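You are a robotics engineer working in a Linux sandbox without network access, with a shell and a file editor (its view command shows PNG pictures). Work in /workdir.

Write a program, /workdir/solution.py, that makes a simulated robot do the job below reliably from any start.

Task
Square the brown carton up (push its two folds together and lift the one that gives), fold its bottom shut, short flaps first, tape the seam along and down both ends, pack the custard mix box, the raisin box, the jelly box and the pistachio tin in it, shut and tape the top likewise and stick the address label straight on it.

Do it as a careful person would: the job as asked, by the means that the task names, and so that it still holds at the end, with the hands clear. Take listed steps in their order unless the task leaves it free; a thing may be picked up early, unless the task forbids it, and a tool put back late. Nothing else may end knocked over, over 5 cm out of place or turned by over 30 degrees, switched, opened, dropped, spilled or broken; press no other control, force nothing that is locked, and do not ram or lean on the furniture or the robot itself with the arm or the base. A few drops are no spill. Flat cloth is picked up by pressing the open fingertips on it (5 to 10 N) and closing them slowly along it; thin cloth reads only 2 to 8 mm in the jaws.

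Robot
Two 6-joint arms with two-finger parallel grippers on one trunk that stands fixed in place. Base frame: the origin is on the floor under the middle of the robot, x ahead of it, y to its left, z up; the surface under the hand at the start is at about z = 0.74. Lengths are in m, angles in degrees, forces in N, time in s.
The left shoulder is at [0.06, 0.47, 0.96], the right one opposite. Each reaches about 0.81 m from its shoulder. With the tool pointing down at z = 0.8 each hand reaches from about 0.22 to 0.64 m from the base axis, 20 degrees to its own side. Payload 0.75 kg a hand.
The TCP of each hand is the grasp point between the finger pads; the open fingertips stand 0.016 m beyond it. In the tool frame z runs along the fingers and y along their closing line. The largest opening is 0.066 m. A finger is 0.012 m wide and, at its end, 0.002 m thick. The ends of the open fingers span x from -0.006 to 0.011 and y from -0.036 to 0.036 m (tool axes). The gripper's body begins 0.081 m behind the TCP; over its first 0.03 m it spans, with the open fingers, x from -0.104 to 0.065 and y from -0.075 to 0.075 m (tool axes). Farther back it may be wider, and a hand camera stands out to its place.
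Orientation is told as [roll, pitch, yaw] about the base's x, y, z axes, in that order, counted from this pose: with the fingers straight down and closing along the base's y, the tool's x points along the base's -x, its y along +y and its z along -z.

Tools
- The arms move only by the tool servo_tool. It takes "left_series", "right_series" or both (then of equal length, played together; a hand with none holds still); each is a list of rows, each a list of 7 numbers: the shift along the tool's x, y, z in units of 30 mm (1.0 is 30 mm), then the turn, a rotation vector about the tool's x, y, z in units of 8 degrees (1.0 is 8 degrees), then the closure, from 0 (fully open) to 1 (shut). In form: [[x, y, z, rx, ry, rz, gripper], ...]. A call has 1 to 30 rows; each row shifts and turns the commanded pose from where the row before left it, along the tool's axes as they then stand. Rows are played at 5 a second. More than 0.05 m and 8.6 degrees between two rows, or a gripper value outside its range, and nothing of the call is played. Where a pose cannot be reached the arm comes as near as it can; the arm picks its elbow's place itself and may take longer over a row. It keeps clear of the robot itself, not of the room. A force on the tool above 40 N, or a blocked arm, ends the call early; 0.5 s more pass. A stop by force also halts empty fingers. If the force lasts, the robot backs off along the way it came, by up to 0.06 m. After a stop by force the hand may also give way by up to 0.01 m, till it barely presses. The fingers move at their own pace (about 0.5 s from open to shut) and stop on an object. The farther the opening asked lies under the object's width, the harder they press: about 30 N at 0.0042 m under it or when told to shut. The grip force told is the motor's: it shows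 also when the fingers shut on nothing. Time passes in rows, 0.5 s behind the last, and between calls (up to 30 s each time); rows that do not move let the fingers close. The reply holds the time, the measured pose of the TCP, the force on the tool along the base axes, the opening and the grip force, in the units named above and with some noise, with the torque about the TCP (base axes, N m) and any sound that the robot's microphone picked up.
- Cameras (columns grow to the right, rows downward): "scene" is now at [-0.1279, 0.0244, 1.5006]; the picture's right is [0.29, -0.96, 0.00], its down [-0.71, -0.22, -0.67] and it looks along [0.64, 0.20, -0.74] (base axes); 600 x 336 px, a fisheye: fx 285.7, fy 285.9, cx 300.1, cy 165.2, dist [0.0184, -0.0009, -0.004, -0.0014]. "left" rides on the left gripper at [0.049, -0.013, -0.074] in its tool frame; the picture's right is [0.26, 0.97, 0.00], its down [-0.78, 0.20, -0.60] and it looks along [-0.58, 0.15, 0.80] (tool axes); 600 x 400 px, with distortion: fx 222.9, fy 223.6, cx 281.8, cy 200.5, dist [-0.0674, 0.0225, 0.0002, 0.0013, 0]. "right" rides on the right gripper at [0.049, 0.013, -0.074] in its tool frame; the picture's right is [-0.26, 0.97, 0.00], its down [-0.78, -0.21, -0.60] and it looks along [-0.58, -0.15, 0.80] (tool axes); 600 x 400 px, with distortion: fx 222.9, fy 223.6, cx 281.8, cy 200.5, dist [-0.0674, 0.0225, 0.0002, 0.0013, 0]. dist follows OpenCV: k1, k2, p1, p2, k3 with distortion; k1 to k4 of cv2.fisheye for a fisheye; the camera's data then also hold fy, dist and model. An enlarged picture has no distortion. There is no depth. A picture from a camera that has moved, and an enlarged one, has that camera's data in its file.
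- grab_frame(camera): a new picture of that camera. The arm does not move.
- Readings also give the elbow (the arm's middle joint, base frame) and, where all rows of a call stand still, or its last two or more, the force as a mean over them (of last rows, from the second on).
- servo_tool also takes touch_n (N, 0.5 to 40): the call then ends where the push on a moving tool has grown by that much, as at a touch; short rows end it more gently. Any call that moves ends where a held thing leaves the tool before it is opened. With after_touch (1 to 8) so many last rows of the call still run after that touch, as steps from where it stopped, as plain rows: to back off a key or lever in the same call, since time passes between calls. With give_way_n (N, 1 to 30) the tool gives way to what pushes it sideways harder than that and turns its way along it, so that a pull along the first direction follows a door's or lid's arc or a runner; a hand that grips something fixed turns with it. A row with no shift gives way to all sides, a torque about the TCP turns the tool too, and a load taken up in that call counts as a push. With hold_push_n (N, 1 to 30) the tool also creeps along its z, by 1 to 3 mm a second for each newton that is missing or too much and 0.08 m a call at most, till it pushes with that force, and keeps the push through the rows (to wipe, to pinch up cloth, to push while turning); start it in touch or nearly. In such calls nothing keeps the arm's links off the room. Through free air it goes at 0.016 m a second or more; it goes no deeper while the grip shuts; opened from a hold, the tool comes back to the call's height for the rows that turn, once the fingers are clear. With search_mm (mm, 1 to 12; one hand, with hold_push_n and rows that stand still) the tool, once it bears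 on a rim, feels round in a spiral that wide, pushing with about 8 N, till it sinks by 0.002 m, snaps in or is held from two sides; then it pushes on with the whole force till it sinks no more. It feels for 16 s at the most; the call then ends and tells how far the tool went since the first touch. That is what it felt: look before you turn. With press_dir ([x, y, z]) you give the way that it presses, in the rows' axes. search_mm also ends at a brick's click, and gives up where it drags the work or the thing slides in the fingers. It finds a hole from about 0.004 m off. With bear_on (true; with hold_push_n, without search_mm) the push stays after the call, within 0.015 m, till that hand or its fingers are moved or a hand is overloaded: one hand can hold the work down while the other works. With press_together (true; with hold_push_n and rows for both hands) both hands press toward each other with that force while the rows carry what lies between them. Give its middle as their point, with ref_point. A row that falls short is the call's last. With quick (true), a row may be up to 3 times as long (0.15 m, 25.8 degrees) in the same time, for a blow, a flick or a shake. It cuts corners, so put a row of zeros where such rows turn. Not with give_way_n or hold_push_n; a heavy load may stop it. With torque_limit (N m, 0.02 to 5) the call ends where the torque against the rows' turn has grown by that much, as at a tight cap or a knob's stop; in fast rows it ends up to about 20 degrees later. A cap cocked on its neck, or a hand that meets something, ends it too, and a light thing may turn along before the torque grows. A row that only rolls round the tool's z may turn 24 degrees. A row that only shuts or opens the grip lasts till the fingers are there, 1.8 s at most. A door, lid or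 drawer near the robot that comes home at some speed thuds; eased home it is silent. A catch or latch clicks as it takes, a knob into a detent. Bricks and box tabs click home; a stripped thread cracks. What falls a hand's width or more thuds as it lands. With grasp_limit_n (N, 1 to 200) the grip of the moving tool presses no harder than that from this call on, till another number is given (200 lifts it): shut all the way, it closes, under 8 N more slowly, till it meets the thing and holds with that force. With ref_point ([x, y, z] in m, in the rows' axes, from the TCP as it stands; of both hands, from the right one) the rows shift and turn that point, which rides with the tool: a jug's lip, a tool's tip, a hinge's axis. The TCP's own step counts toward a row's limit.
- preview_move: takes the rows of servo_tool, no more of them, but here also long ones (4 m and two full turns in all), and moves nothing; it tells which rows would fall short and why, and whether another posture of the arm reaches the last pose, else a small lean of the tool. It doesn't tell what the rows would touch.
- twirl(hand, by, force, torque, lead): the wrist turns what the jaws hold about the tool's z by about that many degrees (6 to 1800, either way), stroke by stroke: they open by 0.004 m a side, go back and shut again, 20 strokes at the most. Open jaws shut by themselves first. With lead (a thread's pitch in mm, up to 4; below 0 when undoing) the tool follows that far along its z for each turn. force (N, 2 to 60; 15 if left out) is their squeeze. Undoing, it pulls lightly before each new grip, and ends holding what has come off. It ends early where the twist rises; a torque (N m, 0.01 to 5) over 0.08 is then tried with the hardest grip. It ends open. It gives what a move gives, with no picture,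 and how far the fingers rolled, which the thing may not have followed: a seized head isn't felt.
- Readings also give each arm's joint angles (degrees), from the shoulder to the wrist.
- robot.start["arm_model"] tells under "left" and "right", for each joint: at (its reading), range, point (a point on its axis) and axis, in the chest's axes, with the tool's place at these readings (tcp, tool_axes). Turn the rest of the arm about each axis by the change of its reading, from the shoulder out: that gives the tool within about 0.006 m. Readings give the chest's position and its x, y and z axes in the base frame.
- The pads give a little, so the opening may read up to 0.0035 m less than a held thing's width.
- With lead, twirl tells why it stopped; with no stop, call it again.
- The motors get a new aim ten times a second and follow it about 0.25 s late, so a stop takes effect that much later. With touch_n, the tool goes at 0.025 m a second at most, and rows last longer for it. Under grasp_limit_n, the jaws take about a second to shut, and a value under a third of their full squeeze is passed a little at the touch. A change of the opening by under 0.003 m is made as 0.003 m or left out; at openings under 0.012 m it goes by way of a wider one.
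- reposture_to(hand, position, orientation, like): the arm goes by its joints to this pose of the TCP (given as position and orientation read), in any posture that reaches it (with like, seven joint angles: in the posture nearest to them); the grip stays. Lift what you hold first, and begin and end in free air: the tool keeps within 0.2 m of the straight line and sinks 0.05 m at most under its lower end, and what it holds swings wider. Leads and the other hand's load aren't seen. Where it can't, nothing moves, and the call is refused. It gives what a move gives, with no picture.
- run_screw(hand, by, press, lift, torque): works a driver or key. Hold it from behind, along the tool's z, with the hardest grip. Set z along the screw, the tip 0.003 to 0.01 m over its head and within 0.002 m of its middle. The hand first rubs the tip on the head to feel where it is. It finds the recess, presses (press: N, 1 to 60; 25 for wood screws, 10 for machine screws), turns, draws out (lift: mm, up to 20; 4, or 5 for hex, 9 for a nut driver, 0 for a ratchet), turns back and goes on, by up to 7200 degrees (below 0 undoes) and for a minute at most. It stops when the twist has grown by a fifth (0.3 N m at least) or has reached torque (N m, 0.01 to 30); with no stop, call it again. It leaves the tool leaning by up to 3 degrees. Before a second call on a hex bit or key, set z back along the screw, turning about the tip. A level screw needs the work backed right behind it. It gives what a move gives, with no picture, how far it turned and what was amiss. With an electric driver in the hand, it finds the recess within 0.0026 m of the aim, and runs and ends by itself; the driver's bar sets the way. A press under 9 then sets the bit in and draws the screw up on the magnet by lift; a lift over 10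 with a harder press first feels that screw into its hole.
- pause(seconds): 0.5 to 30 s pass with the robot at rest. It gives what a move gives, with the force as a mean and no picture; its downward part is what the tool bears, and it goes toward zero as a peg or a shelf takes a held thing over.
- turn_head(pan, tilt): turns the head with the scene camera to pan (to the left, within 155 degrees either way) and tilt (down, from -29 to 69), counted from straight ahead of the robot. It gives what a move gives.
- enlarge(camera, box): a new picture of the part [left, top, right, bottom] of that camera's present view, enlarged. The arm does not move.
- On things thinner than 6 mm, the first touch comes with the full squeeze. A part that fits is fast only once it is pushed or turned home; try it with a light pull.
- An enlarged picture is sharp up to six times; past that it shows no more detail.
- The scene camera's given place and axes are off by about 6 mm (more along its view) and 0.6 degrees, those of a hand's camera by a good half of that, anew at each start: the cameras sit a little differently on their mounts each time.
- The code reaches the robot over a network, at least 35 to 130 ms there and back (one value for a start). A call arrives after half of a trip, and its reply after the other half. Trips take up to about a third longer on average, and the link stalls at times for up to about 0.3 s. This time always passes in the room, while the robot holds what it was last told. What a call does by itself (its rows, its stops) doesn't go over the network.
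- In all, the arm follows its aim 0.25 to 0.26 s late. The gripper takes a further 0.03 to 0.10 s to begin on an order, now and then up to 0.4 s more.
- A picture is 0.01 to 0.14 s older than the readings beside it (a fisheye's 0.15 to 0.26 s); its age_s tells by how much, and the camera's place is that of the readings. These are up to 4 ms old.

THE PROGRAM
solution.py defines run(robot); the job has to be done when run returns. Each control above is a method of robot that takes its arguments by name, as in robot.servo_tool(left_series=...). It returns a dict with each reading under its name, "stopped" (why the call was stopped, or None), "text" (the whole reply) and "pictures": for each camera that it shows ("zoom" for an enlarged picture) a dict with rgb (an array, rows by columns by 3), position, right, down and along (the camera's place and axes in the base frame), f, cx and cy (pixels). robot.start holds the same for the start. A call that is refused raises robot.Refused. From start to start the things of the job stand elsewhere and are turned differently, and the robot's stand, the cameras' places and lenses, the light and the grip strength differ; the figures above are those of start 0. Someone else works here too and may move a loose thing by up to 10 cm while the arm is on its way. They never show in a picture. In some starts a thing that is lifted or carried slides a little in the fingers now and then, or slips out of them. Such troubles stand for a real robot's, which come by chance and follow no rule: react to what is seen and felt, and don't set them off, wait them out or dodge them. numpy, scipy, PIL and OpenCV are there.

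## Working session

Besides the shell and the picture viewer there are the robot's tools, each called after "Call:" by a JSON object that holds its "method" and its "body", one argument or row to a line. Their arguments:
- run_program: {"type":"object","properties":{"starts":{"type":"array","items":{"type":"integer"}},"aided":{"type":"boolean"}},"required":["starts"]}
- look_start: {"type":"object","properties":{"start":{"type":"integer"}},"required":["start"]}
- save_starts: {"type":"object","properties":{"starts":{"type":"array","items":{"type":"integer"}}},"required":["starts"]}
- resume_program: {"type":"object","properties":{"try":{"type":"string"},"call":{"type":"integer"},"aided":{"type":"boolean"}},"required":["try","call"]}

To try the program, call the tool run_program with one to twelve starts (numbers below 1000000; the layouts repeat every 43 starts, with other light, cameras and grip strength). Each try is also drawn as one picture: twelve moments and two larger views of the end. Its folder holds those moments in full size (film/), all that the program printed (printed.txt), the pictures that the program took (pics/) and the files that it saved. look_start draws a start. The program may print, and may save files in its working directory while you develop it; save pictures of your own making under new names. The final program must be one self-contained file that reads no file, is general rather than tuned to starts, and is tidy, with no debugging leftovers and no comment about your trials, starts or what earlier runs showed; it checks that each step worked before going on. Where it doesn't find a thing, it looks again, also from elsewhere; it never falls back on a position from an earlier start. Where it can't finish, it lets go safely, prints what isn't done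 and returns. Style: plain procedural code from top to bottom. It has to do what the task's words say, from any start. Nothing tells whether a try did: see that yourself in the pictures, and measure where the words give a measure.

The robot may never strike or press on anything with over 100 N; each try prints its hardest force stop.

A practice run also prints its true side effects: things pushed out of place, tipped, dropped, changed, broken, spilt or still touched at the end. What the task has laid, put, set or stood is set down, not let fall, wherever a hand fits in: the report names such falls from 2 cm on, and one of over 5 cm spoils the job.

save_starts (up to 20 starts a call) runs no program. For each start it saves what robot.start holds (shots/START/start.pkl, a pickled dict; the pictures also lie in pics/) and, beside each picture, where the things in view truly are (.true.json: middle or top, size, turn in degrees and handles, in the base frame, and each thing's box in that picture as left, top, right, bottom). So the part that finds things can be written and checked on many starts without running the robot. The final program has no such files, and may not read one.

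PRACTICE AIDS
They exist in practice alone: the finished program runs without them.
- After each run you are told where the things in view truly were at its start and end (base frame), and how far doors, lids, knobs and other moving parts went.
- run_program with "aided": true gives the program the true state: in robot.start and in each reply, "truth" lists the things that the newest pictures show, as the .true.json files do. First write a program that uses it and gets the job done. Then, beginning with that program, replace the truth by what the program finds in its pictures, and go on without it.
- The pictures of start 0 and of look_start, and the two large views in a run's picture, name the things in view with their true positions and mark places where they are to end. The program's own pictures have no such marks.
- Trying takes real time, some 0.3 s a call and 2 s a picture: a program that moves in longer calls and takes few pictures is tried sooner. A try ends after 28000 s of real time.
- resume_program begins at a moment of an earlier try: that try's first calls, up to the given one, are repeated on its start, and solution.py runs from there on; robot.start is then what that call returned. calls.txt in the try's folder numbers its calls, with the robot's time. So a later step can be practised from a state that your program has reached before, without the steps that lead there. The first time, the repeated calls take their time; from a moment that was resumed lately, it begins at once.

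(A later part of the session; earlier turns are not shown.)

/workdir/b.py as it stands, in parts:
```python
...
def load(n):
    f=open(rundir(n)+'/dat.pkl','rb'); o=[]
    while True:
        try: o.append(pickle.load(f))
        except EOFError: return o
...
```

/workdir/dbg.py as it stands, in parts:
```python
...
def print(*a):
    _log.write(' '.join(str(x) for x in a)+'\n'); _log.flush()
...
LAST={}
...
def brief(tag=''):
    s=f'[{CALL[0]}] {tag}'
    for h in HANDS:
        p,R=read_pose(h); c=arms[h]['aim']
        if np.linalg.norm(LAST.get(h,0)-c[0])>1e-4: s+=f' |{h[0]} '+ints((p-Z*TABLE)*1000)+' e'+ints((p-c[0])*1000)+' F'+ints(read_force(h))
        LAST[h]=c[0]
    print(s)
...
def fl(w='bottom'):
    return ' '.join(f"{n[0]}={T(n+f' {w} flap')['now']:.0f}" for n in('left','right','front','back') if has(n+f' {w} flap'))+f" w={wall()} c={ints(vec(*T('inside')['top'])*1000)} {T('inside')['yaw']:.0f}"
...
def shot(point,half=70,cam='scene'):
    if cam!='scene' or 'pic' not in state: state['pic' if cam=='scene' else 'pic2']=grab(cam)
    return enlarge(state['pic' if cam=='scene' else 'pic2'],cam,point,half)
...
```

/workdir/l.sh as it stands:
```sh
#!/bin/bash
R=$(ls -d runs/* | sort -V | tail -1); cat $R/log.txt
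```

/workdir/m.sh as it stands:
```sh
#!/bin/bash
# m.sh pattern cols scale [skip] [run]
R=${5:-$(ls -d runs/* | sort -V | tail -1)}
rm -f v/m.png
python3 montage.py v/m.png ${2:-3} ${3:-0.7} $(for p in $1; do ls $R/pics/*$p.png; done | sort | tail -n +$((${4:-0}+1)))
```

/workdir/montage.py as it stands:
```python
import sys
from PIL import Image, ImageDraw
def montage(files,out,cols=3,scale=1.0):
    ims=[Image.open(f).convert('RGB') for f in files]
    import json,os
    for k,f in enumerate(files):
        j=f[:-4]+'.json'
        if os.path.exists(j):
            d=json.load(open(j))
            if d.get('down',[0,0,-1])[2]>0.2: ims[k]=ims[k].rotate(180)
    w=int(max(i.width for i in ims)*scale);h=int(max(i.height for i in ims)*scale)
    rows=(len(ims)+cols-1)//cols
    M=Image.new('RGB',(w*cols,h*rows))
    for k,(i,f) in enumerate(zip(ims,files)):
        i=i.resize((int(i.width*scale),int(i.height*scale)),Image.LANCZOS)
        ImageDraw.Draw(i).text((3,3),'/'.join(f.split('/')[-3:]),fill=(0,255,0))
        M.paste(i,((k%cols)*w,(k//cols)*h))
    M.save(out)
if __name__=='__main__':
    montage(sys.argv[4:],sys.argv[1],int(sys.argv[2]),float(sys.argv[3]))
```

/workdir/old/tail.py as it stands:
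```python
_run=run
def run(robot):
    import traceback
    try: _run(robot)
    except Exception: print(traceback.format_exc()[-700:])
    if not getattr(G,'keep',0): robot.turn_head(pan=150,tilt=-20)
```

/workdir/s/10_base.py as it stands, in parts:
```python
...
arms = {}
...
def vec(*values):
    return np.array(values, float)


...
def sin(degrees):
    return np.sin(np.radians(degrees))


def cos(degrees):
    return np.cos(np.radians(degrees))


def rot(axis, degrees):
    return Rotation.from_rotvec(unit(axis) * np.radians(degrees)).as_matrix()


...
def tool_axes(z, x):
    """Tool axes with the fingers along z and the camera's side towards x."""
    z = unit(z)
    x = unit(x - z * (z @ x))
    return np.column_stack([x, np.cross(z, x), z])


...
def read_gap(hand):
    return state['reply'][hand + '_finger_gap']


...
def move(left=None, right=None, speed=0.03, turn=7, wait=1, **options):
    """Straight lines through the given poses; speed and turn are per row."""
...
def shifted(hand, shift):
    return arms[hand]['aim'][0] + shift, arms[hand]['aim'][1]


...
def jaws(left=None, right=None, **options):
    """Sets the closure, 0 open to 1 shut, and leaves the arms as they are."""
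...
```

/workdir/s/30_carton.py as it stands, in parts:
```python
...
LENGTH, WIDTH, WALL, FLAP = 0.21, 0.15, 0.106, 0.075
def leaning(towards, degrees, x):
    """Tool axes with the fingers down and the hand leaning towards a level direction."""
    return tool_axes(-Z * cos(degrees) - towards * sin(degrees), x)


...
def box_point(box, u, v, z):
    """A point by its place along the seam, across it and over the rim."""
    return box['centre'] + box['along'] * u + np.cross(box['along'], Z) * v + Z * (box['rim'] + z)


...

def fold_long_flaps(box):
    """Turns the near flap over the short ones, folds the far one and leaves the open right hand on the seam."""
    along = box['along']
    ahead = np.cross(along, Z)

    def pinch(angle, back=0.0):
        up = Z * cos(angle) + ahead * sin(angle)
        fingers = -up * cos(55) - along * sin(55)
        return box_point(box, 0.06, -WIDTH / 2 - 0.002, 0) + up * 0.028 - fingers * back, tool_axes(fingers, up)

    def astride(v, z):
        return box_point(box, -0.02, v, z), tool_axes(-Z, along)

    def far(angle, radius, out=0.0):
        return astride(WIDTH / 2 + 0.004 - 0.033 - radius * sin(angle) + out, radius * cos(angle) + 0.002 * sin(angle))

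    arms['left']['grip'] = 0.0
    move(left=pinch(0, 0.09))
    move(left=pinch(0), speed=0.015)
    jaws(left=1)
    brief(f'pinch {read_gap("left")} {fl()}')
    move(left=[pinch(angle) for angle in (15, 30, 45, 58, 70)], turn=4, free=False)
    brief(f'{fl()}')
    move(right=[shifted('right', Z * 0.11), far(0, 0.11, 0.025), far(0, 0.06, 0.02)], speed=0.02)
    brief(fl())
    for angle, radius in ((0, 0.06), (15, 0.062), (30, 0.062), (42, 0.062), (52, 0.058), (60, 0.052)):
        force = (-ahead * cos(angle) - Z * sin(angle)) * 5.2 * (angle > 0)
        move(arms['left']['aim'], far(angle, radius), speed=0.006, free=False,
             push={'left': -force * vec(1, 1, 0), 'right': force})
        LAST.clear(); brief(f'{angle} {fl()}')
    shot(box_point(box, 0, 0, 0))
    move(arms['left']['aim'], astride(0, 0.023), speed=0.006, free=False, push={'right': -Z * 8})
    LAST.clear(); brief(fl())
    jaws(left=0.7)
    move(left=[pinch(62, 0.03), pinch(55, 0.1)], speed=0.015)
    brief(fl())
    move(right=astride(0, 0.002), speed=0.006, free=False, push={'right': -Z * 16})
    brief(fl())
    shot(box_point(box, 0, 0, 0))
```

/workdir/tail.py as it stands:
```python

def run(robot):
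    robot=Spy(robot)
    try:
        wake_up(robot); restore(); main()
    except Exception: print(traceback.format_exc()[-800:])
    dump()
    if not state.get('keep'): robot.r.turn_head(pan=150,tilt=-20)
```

Call:
{"method": "resume_program", "body": {
  "try": "035_start19",
  "call": 50,
  "aided": true
}}

```text
start 19: the program ran to its end; ended at 125 s after 20 calls; force stops 0; side effects: kit carton back is still touched; kit carton right bottom is still touched; picture: runs/036_start19/film.png
truly, at the start (base frame, m): brown carton middle [0.397, -0.025, 0.742], turned -90.0 degrees; custard mix box middle [0.288, 0.195, 0.771], turned -87.0 degrees; brown carton inside top [0.35, -0.025, 0.818], turned -90.0 degrees; raisin box middle [0.398, 0.19, 0.765], turned -87.0 degrees; jelly box middle [0.398, 0.31, 0.764], turned -3.0 degrees; pistachio tin middle [0.288, 0.32, 0.771], turned -90.0 degrees; address label middle [0.572, 0.2, 0.815], turned -90.0 degrees; brown carton left bottom flap middle [0.31, 0.005, 0.748], turned to 0.0 degrees (shut 90.0, open 0.0); brown carton front bottom flap middle [0.306, -0.025, 0.742], turned to 0.0 degrees (shut 90.0, open 0.0); brown carton left wall middle [0.397, 0.005, 0.748], turned to 2.0 degrees (shut 90.0, open 0.0); brown carton back bottom flap middle [0.306, -0.175, 0.751], turned to 0.0 degrees (shut 90.0, open 0.0); brown carton back wall middle [0.397, -0.175, 0.751], turned to 178.0 degrees (shut 90.0, open 0.0); brown carton left top flap middle [0.485, 0.005, 0.748], turned to 0.0 degrees (shut 90.0, open 0.0); brown carton front top flap middle [0.489, -0.025, 0.742], turned to 0.0 degrees (shut 90.0, open 0.0); brown carton back top flap middle [0.489, -0.175, 0.751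], turned to 0.0 degrees (shut 90.0, open 0.0); goods board middle [0.348, 0.25, 0.745], turned -90.0 degrees
truly, at the end (base frame, m): brown carton middle [0.264, -0.06, 0.869], turned -121.0 degrees; custard mix box middle [0.288, 0.195, 0.771], turned -87.0 degrees; brown carton inside top [0.33, -0.099, 0.916], turned -121.0 degrees; raisin box middle [0.398, 0.19, 0.765], turned -87.0 degrees; jelly box middle [0.398, 0.31, 0.764], turned -3.0 degrees; pistachio tin middle [0.288, 0.32, 0.771], turned -90.0 degrees; address label middle [0.572, 0.2, 0.815], turned -90.0 degrees; brown carton back bottom flap middle [0.385, -0.135, 0.959], turned to 16.8 degrees (shut 90.0, open 0.0); brown carton right bottom flap middle [0.295, -0.16, 0.919], turned to 88.2 degrees (shut 90.0, open 0.0); brown carton back wall middle [0.394, -0.141, 0.869], turned to 91.1 degrees (shut 90.0, open 0.0); brown carton left bottom flap middle [0.363, -0.041, 0.92], turned to 86.7 degrees (shut 90.0, open 0.0); brown carton right wall middle [0.275, -0.193, 0.869], turned to 88.9 degrees (shut 90.0, open 0.0); brown carton front bottom flap middle [0.282, -0.071, 0.953], turned to 34.9 degrees (shut 90.0, open 0.0); brown carton left wall middle [0.383, -0.009, 0.869], turned to 88.9 degrees (shut 90.0, open 0.0); brown carton back top flap middle [0.394, -0.141, 0.778], turned to -0.0 degrees (shut 90.0, open 0.0); brown carton right top flap middle [0.275, -0.193, 0.782], turned to 0.0 degrees (shut 90.0, open 0.0)
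truly, parts that move: brown carton left bottom flap turns from 90 (shut) to 0 (open) degrees: 0 at the start, 0 to 99.7 on the way, 86.7 at the end; brown carton front bottom flap turns from 90 (shut) to 0 (open) degrees: 0 at the start, -3.6 to 61.9 on the way, 34.9 at the end; brown carton left wall turns from 90 (shut) to 0 (open) degrees: 2 at the start, 2 to 88.9 on the way, 88.9 at the end; brown carton back bottom flap turns from 90 (shut) to 0 (open) degrees: 0 at the start, -3 to 33.2 on the way, 16.8 at the end; brown carton back wall turns from 90 (shut) to 0 (open) degrees: 178 at the start, 91.1 to 178 on the way, 91.1 at the end; brown carton left top flap turns from 90 (shut) to 0 (open) degrees: 0 at the start, 0 to 0 on the way, -0 at the end; brown carton front top flap turns from 90 (shut) to 0 (open) degrees: 0 at the start, -0.1 to 4.6 on the way, 3.7 at the end; brown carton back top flap turns from 90 (shut) to 0 (open) degrees: 0 at the start, -1.6 to 1.6 on the way, -0 at the end
```

```bash
cd /workdir && ./l.sh && ./m.sh _zoom 2 0.8 1
```

```text
[4] pinch 0.0024 l=96 r=98 f=-1 b=-1 w=88.1 c=358,-136,916 -88 |l 279,-81,208 e1,0,-1 F-1,3,0 |r 378,-144,171 e-2,2,-3 F1,1,4
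[5] l=96 r=100 f=57 b=-1 w=87.8 c=361,-135,918 -88 |l 306,-80,200 e1,0,9 F-5,6,11
[6] l=89 r=86 f=58 b=-1 w=87.8 c=368,-133,922 -87 |r 423,-155,237 e-1,1,-4 F6,6,0
[7] 0 l=89 r=86 f=58 b=4 w=88.1 c=362,-136,922 -88 |l 306,-81,200 e2,0,10 F-1,2,9 |r 407,-159,241 e4,-2,0 F8,5,1
[8] 15 l=88 r=87 f=61 b=16 w=88.8 c=357,-139,923 -89 |l 303,-82,197 e-2,-2,7 F-7,4,8 |r 390,-161,242 e3,-3,1 F11,4,2
[9] 30 l=88 r=87 f=61 b=27 w=88.7 c=355,-140,922 -89 |l 301,-83,197 e-4,-2,7 F-3,-1,10 |r 378,-162,238 e5,-4,3 F12,5,3
[10] 42 l=88 r=87 f=60 b=30 w=88.5 c=351,-141,922 -89 |l 297,-84,197 e-7,-4,7 F-5,0,10 |r 371,-164,236 e9,-6,7 F12,4,8
[11] 52 l=89 r=87 f=60 b=32 w=88.5 c=350,-141,921 -89 |l 296,-84,197 e-8,-4,6 F-9,4,11 |r 370,-165,234 e12,-7,15 F10,2,14
[12] 60 l=89 r=87 f=61 b=33 w=88.5 c=349,-142,921 -89 |l 296,-85,197 e-9,-5,6 F-3,1,12 |r 371,-164,227 e13,-6,18 F8,-2,27
[15] l=90 r=87 f=61 b=33 w=88.5 c=349,-142,921 -89 |l 296,-85,196 e-8,-4,6 F-1,-1,12 |r 372,-164,226 e14,-5,22 F5,-2,36
[17] l=87 r=84 f=35 b=17 w=88.8 c=330,-99,916 -120 |l 345,3,230 e0,0,0 F4,-4,-2
[18] l=87 r=88 f=35 b=17 w=88.9 c=330,-99,916 -121 |r 359,-163,182 e1,-5,-1 F-2,-4,25
```

View /workdir/v/m.png

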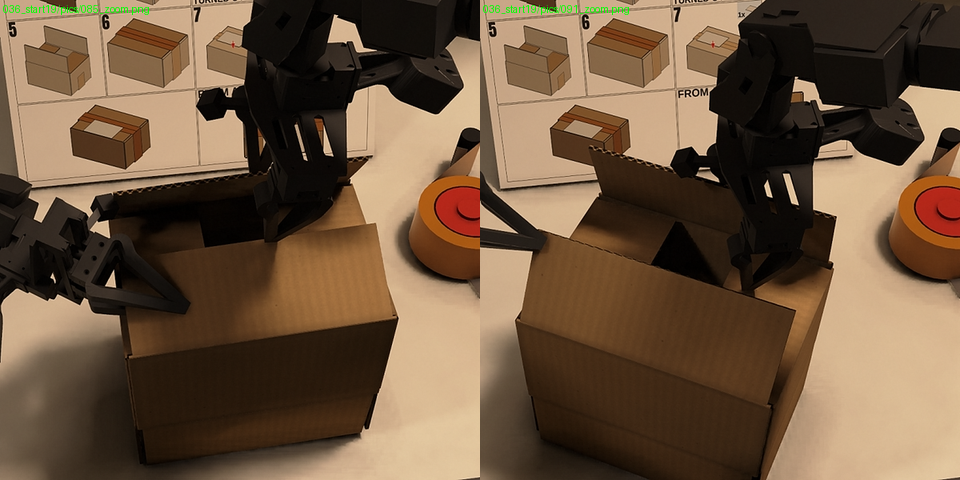

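```bash
cd /workdir && ls runs/036_start19/film/ && python3 - <<'E'
import b, numpy as np
for d in b.load(36):
    if d[0] in (4,5,6,10,12,15):
        print(d[0], {k.replace('brown carton',''):(np.round(v.get('pivot',v.get('middle',v.get('top'))),3).tolist(), np.round(v.get('axis',[0]),3).tolist(), v.get('now')) for k,v in d[3].items() if 'carton' in k and ('flap' in k) and ('front' in k or 'back' in k)})
E
python3 -c "
from PIL import Image
import glob
f=sorted(glob.glob('/workdir/runs/036_start19/film/*'));print(Image.open(f[0]).size)"
```

```text
00_73s.png
01_79s.png
02_85s.png
03_90s.png
04_93s.png
05_102s.png
06_102s.png
07_109s.png
08_116s.png
09_116s.png
10_122s.png
11_125s.png
4 {' back bottom flap': ([0.435, -0.138, 0.922], [0.03, -1.0, 0.0], -1.4), ' front bottom flap': ([0.281, -0.138, 0.922], [-0.03, 1.0, 0.0], -1.0), ' back top flap': ([0.435, -0.138, 0.816], [-0.03, 1.0, 0.0], 1.6), ' front top flap': ([0.281, -0.138, 0.816], [0.03, -1.0, 0.0], 0.2)}
5 {' back bottom flap': ([0.438, -0.138, 0.922], [0.03, -1.0, 0.0], -1.4), ' front bottom flap': ([0.284, -0.137, 0.926], [-0.03, 1.0, 0.0], 57.2), ' back top flap': ([0.435, -0.138, 0.816], [-0.03, 1.0, 0.0], -1.6), ' front top flap': ([0.281, -0.138, 0.816], [0.03, -1.0, 0.0], 0.2)}
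6 {' back bottom flap': ([0.446, -0.135, 0.925], [0.05, -1.0, 0.03], -1.4), ' front bottom flap': ([0.292, -0.137, 0.932], [-0.05, 1.0, -0.03], 57.7), ' back top flap': ([0.435, -0.138, 0.816], [-0.03, 1.0, 0.0], -1.6), ' front top flap': ([0.287, -0.14, 0.826], [0.05, -1.0, 0.03], 0.2)}
10 {' back bottom flap': ([0.428, -0.143, 0.928], [0.01, -1.0, 0.06], 30.4), ' front bottom flap': ([0.274, -0.142, 0.928], [-0.01, 1.0, -0.06], 60.3), ' back top flap': ([0.435, -0.138, 0.816], [-0.03, 1.0, 0.0], -1.6), ' front top flap': ([0.274, -0.148, 0.822], [0.01, -1.0, 0.06], 3.7)}
12 {' back bottom flap': ([0.426, -0.145, 0.927], [0.01, -1.0, 0.05], 33.2), ' front bottom flap': ([0.272, -0.142, 0.927], [-0.01, 1.0, -0.05], 60.6), ' back top flap': ([0.435, -0.138, 0.816], [-0.03, 1.0, 0.0], -1.6), ' front top flap': ([0.272, -0.148, 0.821], [0.01, -1.0, 0.05], 4.6)}
15 {' back bottom flap': ([0.426, -0.144, 0.927], [0.01, -1.0, 0.05], 33.2), ' front bottom flap': ([0.272, -0.142, 0.927], [-0.01, 1.0, -0.05], 61.3), ' back top flap': ([0.435, -0.138, 0.816], [-0.03, 1.0, 0.0], -1.6), ' front top flap': ([0.272, -0.148, 0.821], [0.01, -1.0, 0.05], 4.5)}
(640, 400)
```

View /workdir/runs/036_start19/film.png

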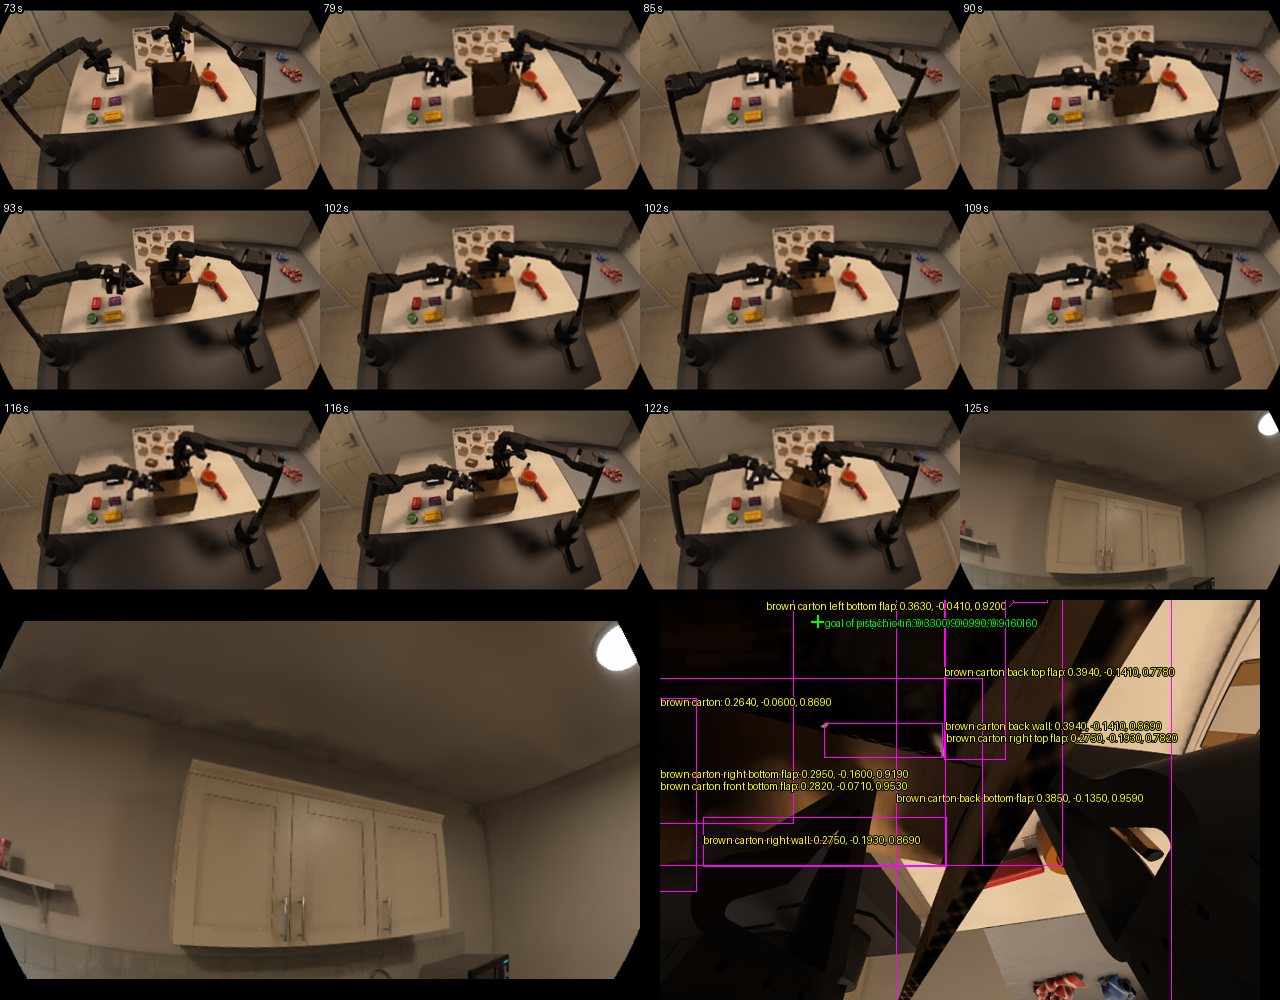

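```bash
cd /workdir && ls runs/036_start19/pics/*.png | tail -22 | xargs -n1 basename | tr '\n' ' '; P=runs/036_start19/pics; python3 montage.py v/m.png 2 1.0 $(ls $P/*.png | grep -B3 085_zoom | head -4)
```

```text
068_zoom.png 069_scene.png 084_scene.png 085_zoom.png 091_zoom.png 
```

View /workdir/v/m.png

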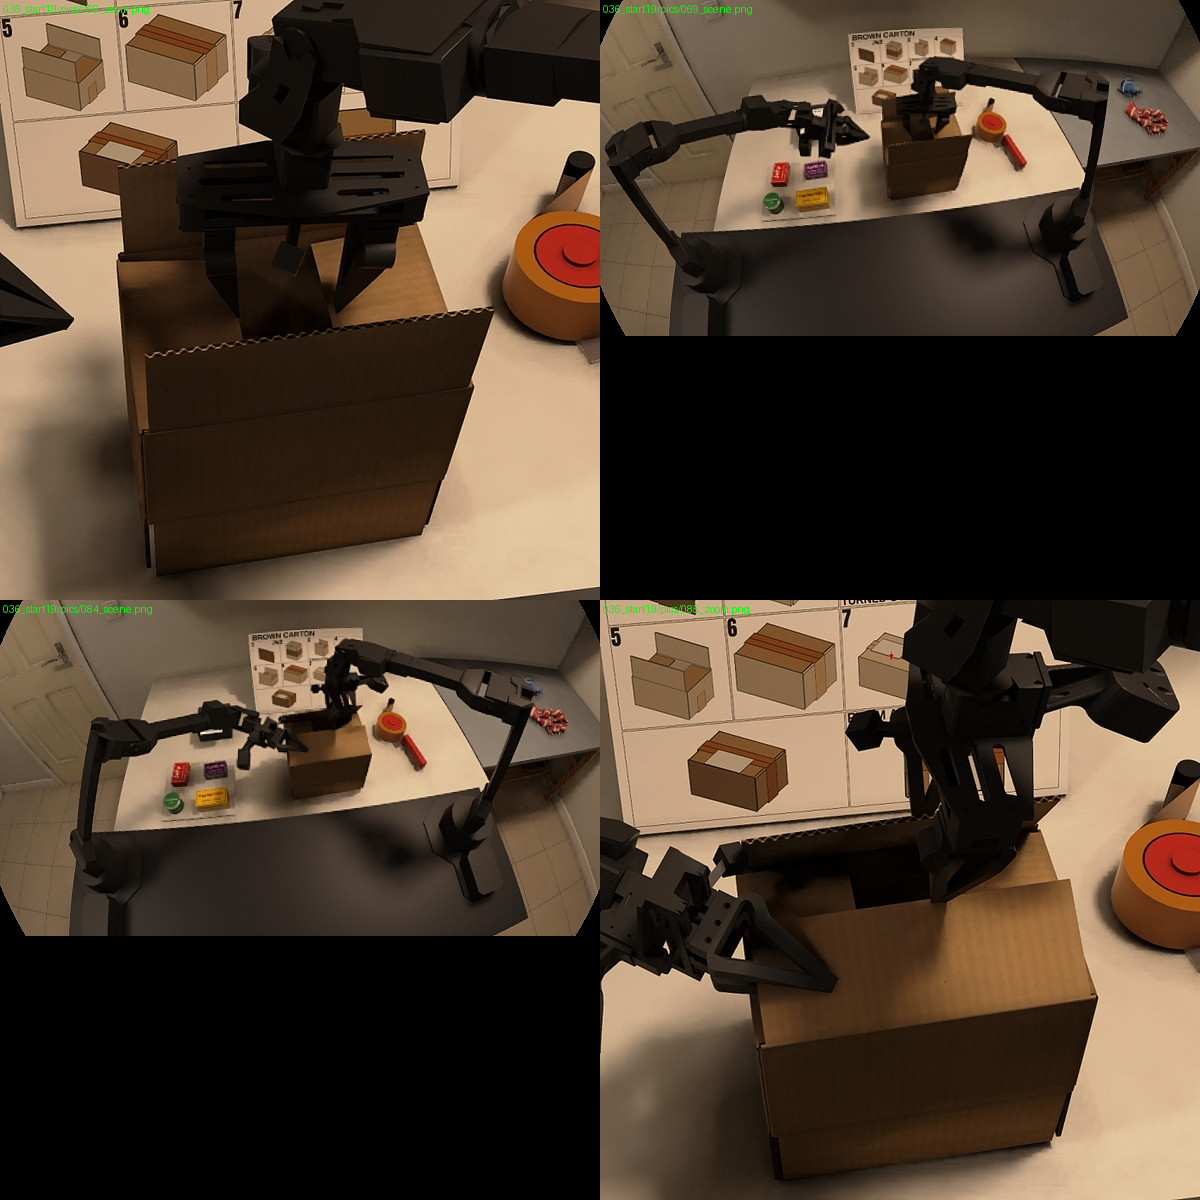

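```bash
cd /workdir && python3 - <<'E'
s=open('s/30_carton.py').read()
i=s.index('def fold_long_flaps')
s=s[:i]+'''def fold_long_flaps(box):
    """Turns the near flap over the short ones, folds the far one and leaves the open right hand on the seam."""
    along = box['along']
    ahead = np.cross(along, Z)

    def pinch(angle, back=0.0):
        up = Z * cos(angle) + ahead * sin(angle)
        fingers = -up * cos(75) - along * sin(75)
        return box_point(box, 0.068, -WIDTH / 2 - 0.002, 0) + up * 0.046 - fingers * back, tool_axes(fingers, up)

    def astride(z):
        return box_point(box, -0.02, 0, z), tool_axes(-Z, along)

    def far(angle, radius, lean, out=0.0):
        tip = box_point(box, -0.02, WIDTH / 2 + 0.004 - radius * sin(angle) + out, radius * cos(angle) + 0.002 * sin(angle))
        return tip - (ahead * cos(lean) - Z * sin(lean)) * 0.033, leaning(ahead, lean, along)

    arms['left']['grip'] = 0.0
    move(left=pinch(0, 0.08))
    move(left=pinch(0), speed=0.015)
    jaws(left=1)
    brief(f'pinch {read_gap("left")} {fl()}')
    move(left=[pinch(angle) for angle in (15, 30, 45, 56)], turn=4, free=False)
    brief(f'{fl()}')
    move(right=[shifted('right', Z * 0.11), far(0, 0.11, 15, 0.025), far(0, 0.06, 15, 0.02)], speed=0.02)
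    brief(fl())
    for angle, radius, lean in ((0, 0.06, 15), (15, 0.062, 15), (30, 0.062, 15), (42, 0.062, 15), (52, 0.057, 8)):
        force = (-ahead * cos(angle) - Z * sin(angle)) * 5.2 * (angle > 0)
        move(arms['left']['aim'], far(angle, radius, lean), speed=0.006, free=False,
             push={'left': -force * vec(1, 1, 0), 'right': force})
        LAST.clear(); brief(f'{angle} {fl()}')
    shot(box_point(box, 0, 0, 0))
    move(arms['left']['aim'], astride(0.036), speed=0.006, free=False, push={'right': -Z * 8})
    LAST.clear(); brief(fl())
    jaws(left=0.65)
    move(left=pinch(52, 0.1), speed=0.015)
    brief(fl())
    move(right=astride(0.002), speed=0.006, free=False, push={'right': -Z * 16})
    brief(fl())
    shot(box_point(box, 0, 0, 0))
'''
open('s/30_carton.py','w').write(s)
E
./b.py a 35 13; python3 dry.py | tail -20
```

```text
resume 035_start19 50
2 {'l': '50 9 122 120 42 41'}  JUMP 16
Traceback (most recent call last):
  File "/workdir/dry.py", line 57, in <module>
    L['wake_up'](L['Spy'](Mock())); L['restore'](); L['main'](); print('dry ok')
                                                    ~~~~~~~~~^^
  File "<string>", line 527, in main
  File "<string>", line 449, in fold_long_flaps
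  File "<string>", line 225, in move
  File "<string>", line 184, in play
  File "<string>", line 171, in commands
RuntimeError: the right hand cannot reach [ 0.43  -0.156  1.04 ]
```

```bash
cd /workdir && python3 - <<'E'
s=open('s/30_carton.py').read()
s=s.replace("return box_point(box, -0.02, 0, z), tool_axes(-Z, along)","return box_point(box, -0.02, 0, z), leaning(-along, 15, along)")
s=s.replace("* 0.033, leaning(ahead, lean, along)","* 0.033, rot(along, lean) @ astride(0)[1]")
s=s.replace("far(0, 0.11, 15, 0.025)","far(0, 0.1, 8, 0.025)")
open('s/30_carton.py','w').write(s)
E
./b.py a 35 13; V=1 python3 dry.py | tail -30
```

```text
resume 035_start19 50
2 {'l': '50 9 122 120 42 41'}  JUMP 16
3 {'l': '57 21 108 125 36 40'} 
4 {'l': '57 21 108 125 36 40'} 
5 {'l': '48 34 96 110 56 102'} 
6 {'r': '32 28 62 20 94 122'} 
7 {'l': '48 34 96 110 56 102', 'r': '32 24 69 20 91 122'} 
8 {'l': '46 34 96 110 55 102', 'r': '35 21 74 20 90 123'} 
9 {'l': '46 34 96 110 55 102', 'r': '36 19 79 20 87 123'} 
10 {'l': '46 34 96 110 55 102', 'r': '36 17 82 20 85 123'} 
11 {'l': '46 34 96 110 56 102', 'r': '38 13 90 17 75 122'} 
14 {'l': '48 34 96 110 56 102', 'r': '40 9 97 12 65 124'} 
15 {'l': '48 34 96 110 56 102'} 
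16 {'l': '37 23 111 103 64 97'} 
17 {'r': '40 12 102 12 59 122'} 
dry ok
```

Call:
{"method": "resume_program", "body": {
  "try": "035_start19",
  "call": 50,
  "aided": true
}}

```text
start 19: the program ran to its end; ended at 124 s after 19 calls; force stops 0; side effects: kit carton back bottom is still touched; kit carton front bottom is still touched; picture: runs/037_start19/film.png
truly, at the start (base frame, m): brown carton middle [0.397, -0.025, 0.742], turned -90.0 degrees; custard mix box middle [0.288, 0.195, 0.771], turned -87.0 degrees; brown carton inside top [0.35, -0.025, 0.818], turned -90.0 degrees; raisin box middle [0.398, 0.19, 0.765], turned -87.0 degrees; jelly box middle [0.398, 0.31, 0.764], turned -3.0 degrees; pistachio tin middle [0.288, 0.32, 0.771], turned -90.0 degrees; address label middle [0.572, 0.2, 0.815], turned -90.0 degrees; brown carton left bottom flap middle [0.31, 0.005, 0.748], turned to 0.0 degrees (shut 90.0, open 0.0); brown carton front bottom flap middle [0.306, -0.025, 0.742], turned to 0.0 degrees (shut 90.0, open 0.0); brown carton left wall middle [0.397, 0.005, 0.748], turned to 2.0 degrees (shut 90.0, open 0.0); brown carton back bottom flap middle [0.306, -0.175, 0.751], turned to 0.0 degrees (shut 90.0, open 0.0); brown carton back wall middle [0.397, -0.175, 0.751], turned to 178.0 degrees (shut 90.0, open 0.0); brown carton left top flap middle [0.485, 0.005, 0.748], turned to 0.0 degrees (shut 90.0, open 0.0); brown carton front top flap middle [0.489, -0.025, 0.742], turned to 0.0 degrees (shut 90.0, open 0.0); brown carton back top flap middle [0.489, -0.175, 0.751], turned to 0.0 degrees (shut 90.0, open 0.0); goods board middle [0.348, 0.25, 0.745], turned -90.0 degrees
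truly, at the end (base frame, m): brown carton middle [0.275, -0.135, 0.869], turned -93.0 degrees; custard mix box middle [0.288, 0.195, 0.771], turned -87.0 degrees; brown carton inside top [0.352, -0.14, 0.916], turned -93.0 degrees; address label middle [0.572, 0.2, 0.815], turned -90.0 degrees; brown carton back bottom flap middle [0.39, -0.143, 0.922], turned to 90.3 degrees (shut 90.0, open 0.0); brown carton right bottom flap middle [0.348, -0.209, 0.918], turned to 90.0 degrees (shut 90.0, open 0.0); brown carton front bottom flap middle [0.313, -0.137, 0.922], turned to 90.2 degrees (shut 90.0, open 0.0); brown carton left bottom flap middle [0.355, -0.072, 0.918], turned to 90.0 degrees (shut 90.0, open 0.0); brown carton back wall middle [0.428, -0.145, 0.869], turned to 90.7 degrees (shut 90.0, open 0.0); brown carton right wall middle [0.346, -0.247, 0.869], turned to 89.3 degrees (shut 90.0, open 0.0); brown carton left wall middle [0.358, -0.034, 0.869], turned to 89.3 degrees (shut 90.0, open 0.0); brown carton back top flap middle [0.428, -0.145, 0.778], turned to 0.1 degrees (shut 90.0, open 0.0); brown carton right top flap middle [0.345, -0.247, 0.782], turned to -0.0 degrees (shut 90.0, open 0.0); brown carton front top flap middle [0.276, -0.135, 0.778], turned to 1.0 degrees (shut 90.0, open 0.0); brown carton left top flap middle [0.358, -0.034, 0.782], turned to 0.0 degrees (shut 90.0, open 0.0); goods board middle [0.348, 0.25, 0.745], turned -90.0 degrees
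truly, parts that move: brown carton left bottom flap turns from 90 (shut) to 0 (open) degrees: 0 at the start, 0 to 96.7 on the way, 90 at the end; brown carton front bottom flap turns from 90 (shut) to 0 (open) degrees: 0 at the start, -1.5 to 90.2 on the way, 90.2 at the end; brown carton left wall turns from 90 (shut) to 0 (open) degrees: 2 at the start, 2 to 89.3 on the way, 89.3 at the end; brown carton back bottom flap turns from 90 (shut) to 0 (open) degrees: 0 at the start, -1.4 to 90.3 on the way, 90.3 at the end; brown carton back wall turns from 90 (shut) to 0 (open) degrees: 178 at the start, 90.7 to 178 on the way, 90.7 at the end; brown carton left top flap turns from 90 (shut) to 0 (open) degrees: 0 at the start, 0 to 0 on the way, 0 at the end; brown carton front top flap turns from 90 (shut) to 0 (open) degrees: 0 at the start, 0 to 1 on the way, 1 at the end; brown carton back top flap turns from 90 (shut) to 0 (open) degrees: 0 at the start, 0 to 1.6 on the way, 0.1 at the end
```

```bash
cd /workdir && ./l.sh && ./m.sh _zoom 2 0.8 1
```

```text
[4] pinch 0.0024 l=96 r=98 f=-1 b=-1 w=87.9 c=358,-136,916 -88 |l 278,-73,226 e0,0,-1 F-3,5,1 |r 378,-144,171 e-2,2,-3 F1,0,6
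[5] l=97 r=98 f=50 b=-1 w=88.0 c=358,-135,916 -89 |l 313,-71,210 e-2,1,3 F-4,3,3
[6] l=88 r=85 f=50 b=-1 w=87.9 c=359,-135,916 -88 |r 424,-154,248 e-1,2,-1 F-1,0,0
[7] 0 l=89 r=85 f=51 b=1 w=87.9 c=359,-135,916 -88 |l 315,-71,209 e-1,1,3 F-3,3,3 |r 406,-157,248 e1,0,-2 F7,4,1
[8] 15 l=89 r=86 f=52 b=11 w=88.0 c=355,-138,916 -91 |l 315,-72,209 e-1,0,2 F-8,4,3 |r 391,-162,247 e2,-5,-3 F10,1,2
[9] 30 l=88 r=86 f=52 b=21 w=88.4 c=353,-139,916 -93 |l 315,-72,209 e-1,0,2 F-5,1,2 |r 379,-164,245 e5,-6,0 F8,1,3
[10] 42 l=88 r=86 f=52 b=33 w=88.9 c=353,-139,916 -93 |l 315,-72,208 e-1,0,2 F-5,0,1 |r 367,-163,239 e4,-5,2 F9,0,6
[11] 52 l=88 r=87 f=52 b=45 w=89.2 c=352,-139,916 -93 |l 315,-72,209 e-1,0,2 F-5,2,3 |r 359,-161,225 e0,-3,3 F5,1,6
[14] l=88 r=87 f=54 b=44 w=89.3 c=352,-140,916 -93 |l 315,-72,208 e-1,-1,1 F-1,0,0 |r 360,-160,221 e2,-2,4 F4,2,10
[16] l=88 r=87 f=54 b=44 w=89.3 c=352,-140,916 -93 |l 330,26,225 e-1,0,0 F4,-3,-2
[17] l=90 r=90 f=90 b=90 w=89.3 c=351,-139,916 -93 |r 361,-160,183 e3,-2,0 F2,0,24
```

View /workdir/v/m.png

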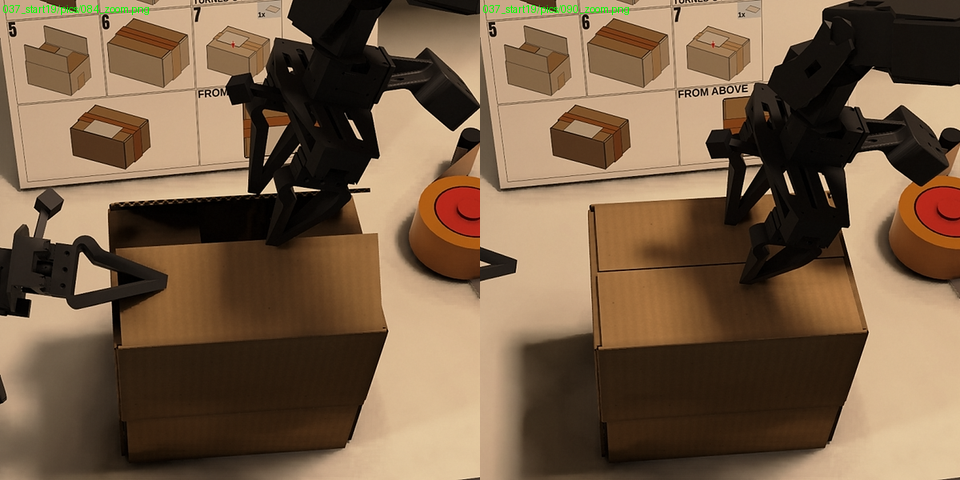

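```bash
cd /workdir && ls x old; grep -l -i gun old/* x/* ; python3 - <<'E'
import json,glob
for s in (19,0,2):
  for f in glob.glob(f'shots/{s}/pics/*scene*.true.json'):
    for t in json.load(open(f))['things']:
        if 'carton' not in t['name'] and 'box' not in t['name'] and 'tin' not in t['name']: print(s,t)
E
python3 - <<'E'
import b
d=b.load(37)[-1]
print(list(d[3].keys()))
E
```

```text
old:
b.sh
c.py
dl.py
dry.py
e1.py
e2.py
e3.py
f1.py
f2.py
fitk.py
g1.py
g2.py
lib.py
sq.py
t1.py
tail.py

x:
a.py
d.py
track.py
old/g1.py
old/g2.py
old/lib.py
19 {'name': 'address label', 'centre': [0.572, 0.2, 0.815], 'size': [0.076, 0.114, 0.0], 'yaw': -90.0, 'tilt': 0, 'foot_top_z': [0.814, 0.816], 'box': [360, 91, 394, 120]}
19 {'name': 'goods board', 'centre': [0.348, 0.25, 0.745], 'size': [0.24, 0.21, 0.01], 'yaw': -90.0, 'tilt': 0, 'foot_top_z': [0.74, 0.75], 'box': [282, 118, 377, 196]}
0 {'name': 'address label', 'centre': [0.557, 0.116, 0.815], 'size': [0.076, 0.114, 0.0], 'yaw': -94.0, 'tilt': 0, 'foot_top_z': [0.814, 0.816], 'box': [317, 137, 349, 165]}
0 {'name': 'goods board', 'centre': [0.373, 0.16, 0.745], 'size': [0.24, 0.21, 0.01], 'yaw': -88.0, 'tilt': 0, 'foot_top_z': [0.74, 0.75], 'box': [258, 170, 347, 239]}
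0 {'name': 'label feeder', 'centre': [0.583, 0.114, 0.777], 'size': [0.12, 0.118, 0.075], 'yaw': -94.0, 'tilt': 0, 'foot_top_z': [0.74, 0.815], 'box': [314, 131, 356, 174]}
2 {'name': 'address label', 'centre': [0.648, -0.159, 0.815], 'size': [0.076, 0.114, 0.0], 'yaw': -89.0, 'tilt': 0, 'foot_top_z': [0.814, 0.816], 'box': [322, 15, 348, 36]}
['brown carton', 'custard mix box', 'brown carton inside', 'raisin box', 'jelly box', 'pistachio tin', 'address label', 'brown carton back bottom flap', 'brown carton right bottom flap', 'brown carton left bottom flap', 'brown carton back wall', 'brown carton front bottom flap', 'brown carton right wall', 'brown carton left wall', 'brown carton back top flap', 'brown carton front top flap', 'goods board', 'brown carton left top flap', 'red tape gun', 'label feeder', 'brown carton right top flap']
```

```bash
cd /workdir && cat old/g1.py old/g2.py | cut -c1-220; python3 - <<'E'
import b,json,glob
d=b.load(37)[-1]
print(d[3]['red tape gun'])
for s in range(20):
  o=[t for f in glob.glob(f'shots/{s}/pics/*.true.json') for t in json.load(open(f))['things'] if 'gun' in t['name']]
  if o: print(s,{k:v for k,v in o[0].items() if k in('centre','yaw')},end='; ')
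E
grep -l "gun" runs/*/log.txt; grep -l "def main" runs/*/solution.py | xargs grep -l "tape gun" 
```

```text
def run(robot):
    begin(robot)
    go(right=(A(.3,-.3,1.0),R0),left=(A(.3,.25,1.0),R0)); head(-22,50); p=snap(); snap('right')
    t=G.truth['red tape gun']; gx=A(cd(t['yaw']),sd(t['yaw']),0); gy=np.cross(Z,gx); H=A(*t['handles'][0])
    b=35; Rg=frame(-Z*cd(b)+gx*sd(b),x=-gx); P=H+gx*.028-Z*.003
    go(right=[(P-Rg[:,2]*.08+Z*.1,Rg),(P-Rg[:,2]*.05,Rg)],left=(A(.3,.25,1.0),R0),hold=2)
    settle('right',1); snap('right'); c=G.cmd['right']
    go(right=(c[0]+Rg[:,2]*.05,c[1]),v=.015,hold=2); brief()
    grip('right',1); show('gripped'); snap('right'); gun()
    go(right=rel('right',Z*.15),v=.02,hold=3); show('lifted'); snap('right'); gun()
    zoom(p,P+gx*.06+Z*.15,60)
    Gm=np.column_stack([gx,gy,Z]); RT=Gm.T@Rg; 
    def gp(roll,t,tilt):
        x=-Z*cd(tilt)+t*sd(tilt); z=-np.cross(t,Z); M=np.column_stack([x,np.cross(z,x),z])
        return roll-x*.21,M@RT
    t=A(cd(70),sd(70),0)
    T=gp(A(.42,-.18,.85),t,-30)
    print(ik('right',*T))
    r=note(robot.reposture_to(hand='right',position=list(T[0]),orientation=list(euler(T[1])))); G.cmd['right']=pose('right'); print(r['text'][:300])
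    go(right=T,hold=2); show('hang'); snap('right'); p=snap(); gun()
    zoom(p,[.42,-.2,.9],70)
def run(robot):
    resume(robot,0,1); G.gz=A(-.5,0,-.5)
    RL=frame(-Y*sd(35)-Z*cd(35),x=Y)
    go(left=[(A(.36,.15,.95),RL),(A(.36,.07,.84),RL)],right=rel('right',A(-.05,-.085,0)),hold=2)
    p=snap(); snap('left'); c,M=gunpose()
    tl=A(.145,-.03,0); t=A(cd(75),sd(75),0)
    P,R=pose('right'); Tg=(M.T@(c+M@tl-P),M.T@R)
    def gp(roll,tilt):
        x=-Z*cd(tilt)+t*sd(tilt); z=-np.cross(t,Z); N=np.column_stack([x,np.cross(z,x),z])
        return roll-N@Tg[0],N@Tg[1]
    def obs(tag):
        q=snap('left'); c,M=gunpose(); tp=c+M@tl; zoom(q,tp-t*.02,50,'left'); brief(f'{tag} {tp} gz={M[:,2]} gx={M[:,0]}'); say(G.r)
    s=A(.385,-.26,.76)
    go(right=gp(s+Z*.03,-25),hold=2); brief()
    go(right=gp(s,-25),v=.006,hold=2); obs('near')
    def push(d,n,hold=0):
        R=G.cmd['right'][1]
        r=go(right=rel('right',d),v=.005,hold=hold,hold_push_n=n,press_dir=[float(x) for x in R.T@-Z]); say(r)
    push(0*Z,6,10); obs('press')
    push(t*.05,6); obs('50')
    push(t*.05,10); obs('100')
    go(right=rel('right',Z*.07),v=.008,hold=1); obs('up')
    p=snap(); zoom(p,[.42,-.2,.78],70); print([n for n in G.truth if 'tape' in n])
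{'name': 'red tape gun', 'centre': [0.468, -0.44, 0.769], 'size': [0.307, 0.125, 0.058], 'yaw': 10.0, 'tilt': 0, 'foot_top_z': [0.74, 0.798], 'handles': [[0.379, -0.473, 0.769]]}
runs/019_start19/log.txt
runs/020_start19/log.txt
```

```bash
cd /workdir && cat runs/019_start19/log.txt runs/020_start19/log.txt | cut -c1-260 | head -50; ls runs/019_start19/pics/*.png runs/020_start19/pics/*.png | xargs -n1 basename | tr '\n' ' '; grep -l gun shots/*/pics/*.true.json | head; python3 montage.py v/m.png 3 0.7 runs/019_start19/pics/*zoom.png runs/020_start19/pics/*zoom.png
```

```text
[4]  | l [0.359 0.07  0.846] e=[-1  0  6] F=[-2  3  1] | r [ 0.415 -0.185  1.011] e=[ 2 -2 12] F=[ 4  6 -5]
[7] press [ 0.3856 -0.2568  0.7717] gz=[-0.9685  0.249   0.0018] gx=[-0.0984 -0.3762 -0.9213] | l [0.36  0.07  0.846] e=[0 0 6] F=[-2  2  2] | r [ 0.412 -0.186  0.983] e=[ 2 -3 24] F=[ 0  0 -3]
[10] 50 [ 0.3987 -0.2122  0.7691] gz=[-0.9653  0.2613  0.0024] gx=[-0.1063 -0.3843 -0.9171] | l [0.36  0.07  0.846] e=[0 0 6] F=[-2  2  2] | r [ 0.426 -0.14   0.98 ] e=[ 2 -5 21] F=[-3 -5 -4]
[13] 100 [ 0.4126 -0.1666  0.7696] gz=[-0.9671  0.2543  0.0008] gx=[-0.106  -0.4002 -0.9103] | l [0.36  0.07  0.846] e=[1 0 6] F=[-1  2  0] | r [ 0.439 -0.091  0.98 ] e=[ 3 -4 22] F=[-4 -7 -3]
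[16] up [ 0.4166 -0.1625  0.8155] gz=[-0.9645  0.2636 -0.015 ] gx=[-0.0948 -0.3988 -0.9121] | l [0.361 0.07  0.846] e=[1 0 6] F=[-2  1  1] | r [ 0.441 -0.088  1.024] e=[ 1 -1  6] F=[ 1  0 -6]
['brown carton', 'custard mix box', 'brown carton inside', 'raisin box', 'jelly box', 'pistachio tin', 'address label', 'red tape gun', 'goods board', 'brown carton front top flap', 'brown carton left top flap', 'brown carton back top flap', 'brown carton back
[4]  | l [0.359 0.07  0.846] e=[-1  0  6] F=[-2  3  1] | r [ 0.415 -0.184  1.011] e=[ 1 -1 12] F=[ 4  6 -5]
[7] near [ 0.3893 -0.2566  0.7798] gz=[-0.963   0.2692 -0.0151] gx=[-0.0919 -0.3805 -0.9202] | l [0.36  0.07  0.846] e=[0 0 6] F=[-2  2  2] | r [ 0.414 -0.185  0.992] e=[ 0 -2 23] F=[ 0  0 -3]
[10] press [ 0.3932 -0.2565  0.7658] gz=[-0.9662  0.2569 -0.0189] gx=[-0.0832 -0.3806 -0.921 ] | l [0.36  0.07  0.846] e=[0 0 6] F=[-2  0  2] | r [ 0.416 -0.185  0.977] e=[ 3 -2  8] F=[0 2 5]
[13] 50 [ 0.4039 -0.2225  0.7683] gz=[-0.9685  0.2492  0.0013] gx=[-0.1089 -0.4185 -0.9017] | l [0.36  0.07  0.846] e=[ 0 -1  6] F=[-1  1  1] | r [ 0.432 -0.143  0.975] e=[ 6 -8  7] F=[-2 -5  3]
[16] 100 [ 0.4167 -0.1869  0.771 ] gz=[-0.9695  0.2451  0.0011] gx=[-0.1217 -0.4775 -0.8701] | l [0.361 0.069 0.846] e=[ 1 -1  6] F=[-1  1  1] | r [ 0.447 -0.094  0.972] e=[ 8 -8  4] F=[-2 -6  6]
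[19] up [ 0.4079 -0.1633  0.8018] gz=[-0.9583  0.2852  0.0187] gx=[-0.1356 -0.3961 -0.9081] | l [0.361 0.069 0.846] e=[ 1 -1  6] F=[-1  0  0] | r [ 0.44  -0.089  1.01 ] e=[  1  -2 -29] F=[ 2  2 -7]
['red tape gun']
023_zoom.png 025_scene.png 026_left.png 029_left.png 030_zoom.png 033_left.png 034_zoom.png 036_left.png 037_zoom.png 040_left.png 041_zoom.png 042_scene.png 043_zoom.png 023_zoom.png 025_scene.png 026_left.png 029_left.png 030_zoom.png 033_left.png 034_zoom.png 036_left.png 037_zoom.png 040_left.png 041_zoom.png 043_left.png 044_zoom.png 045_scene.png 046_zoom.png 
```

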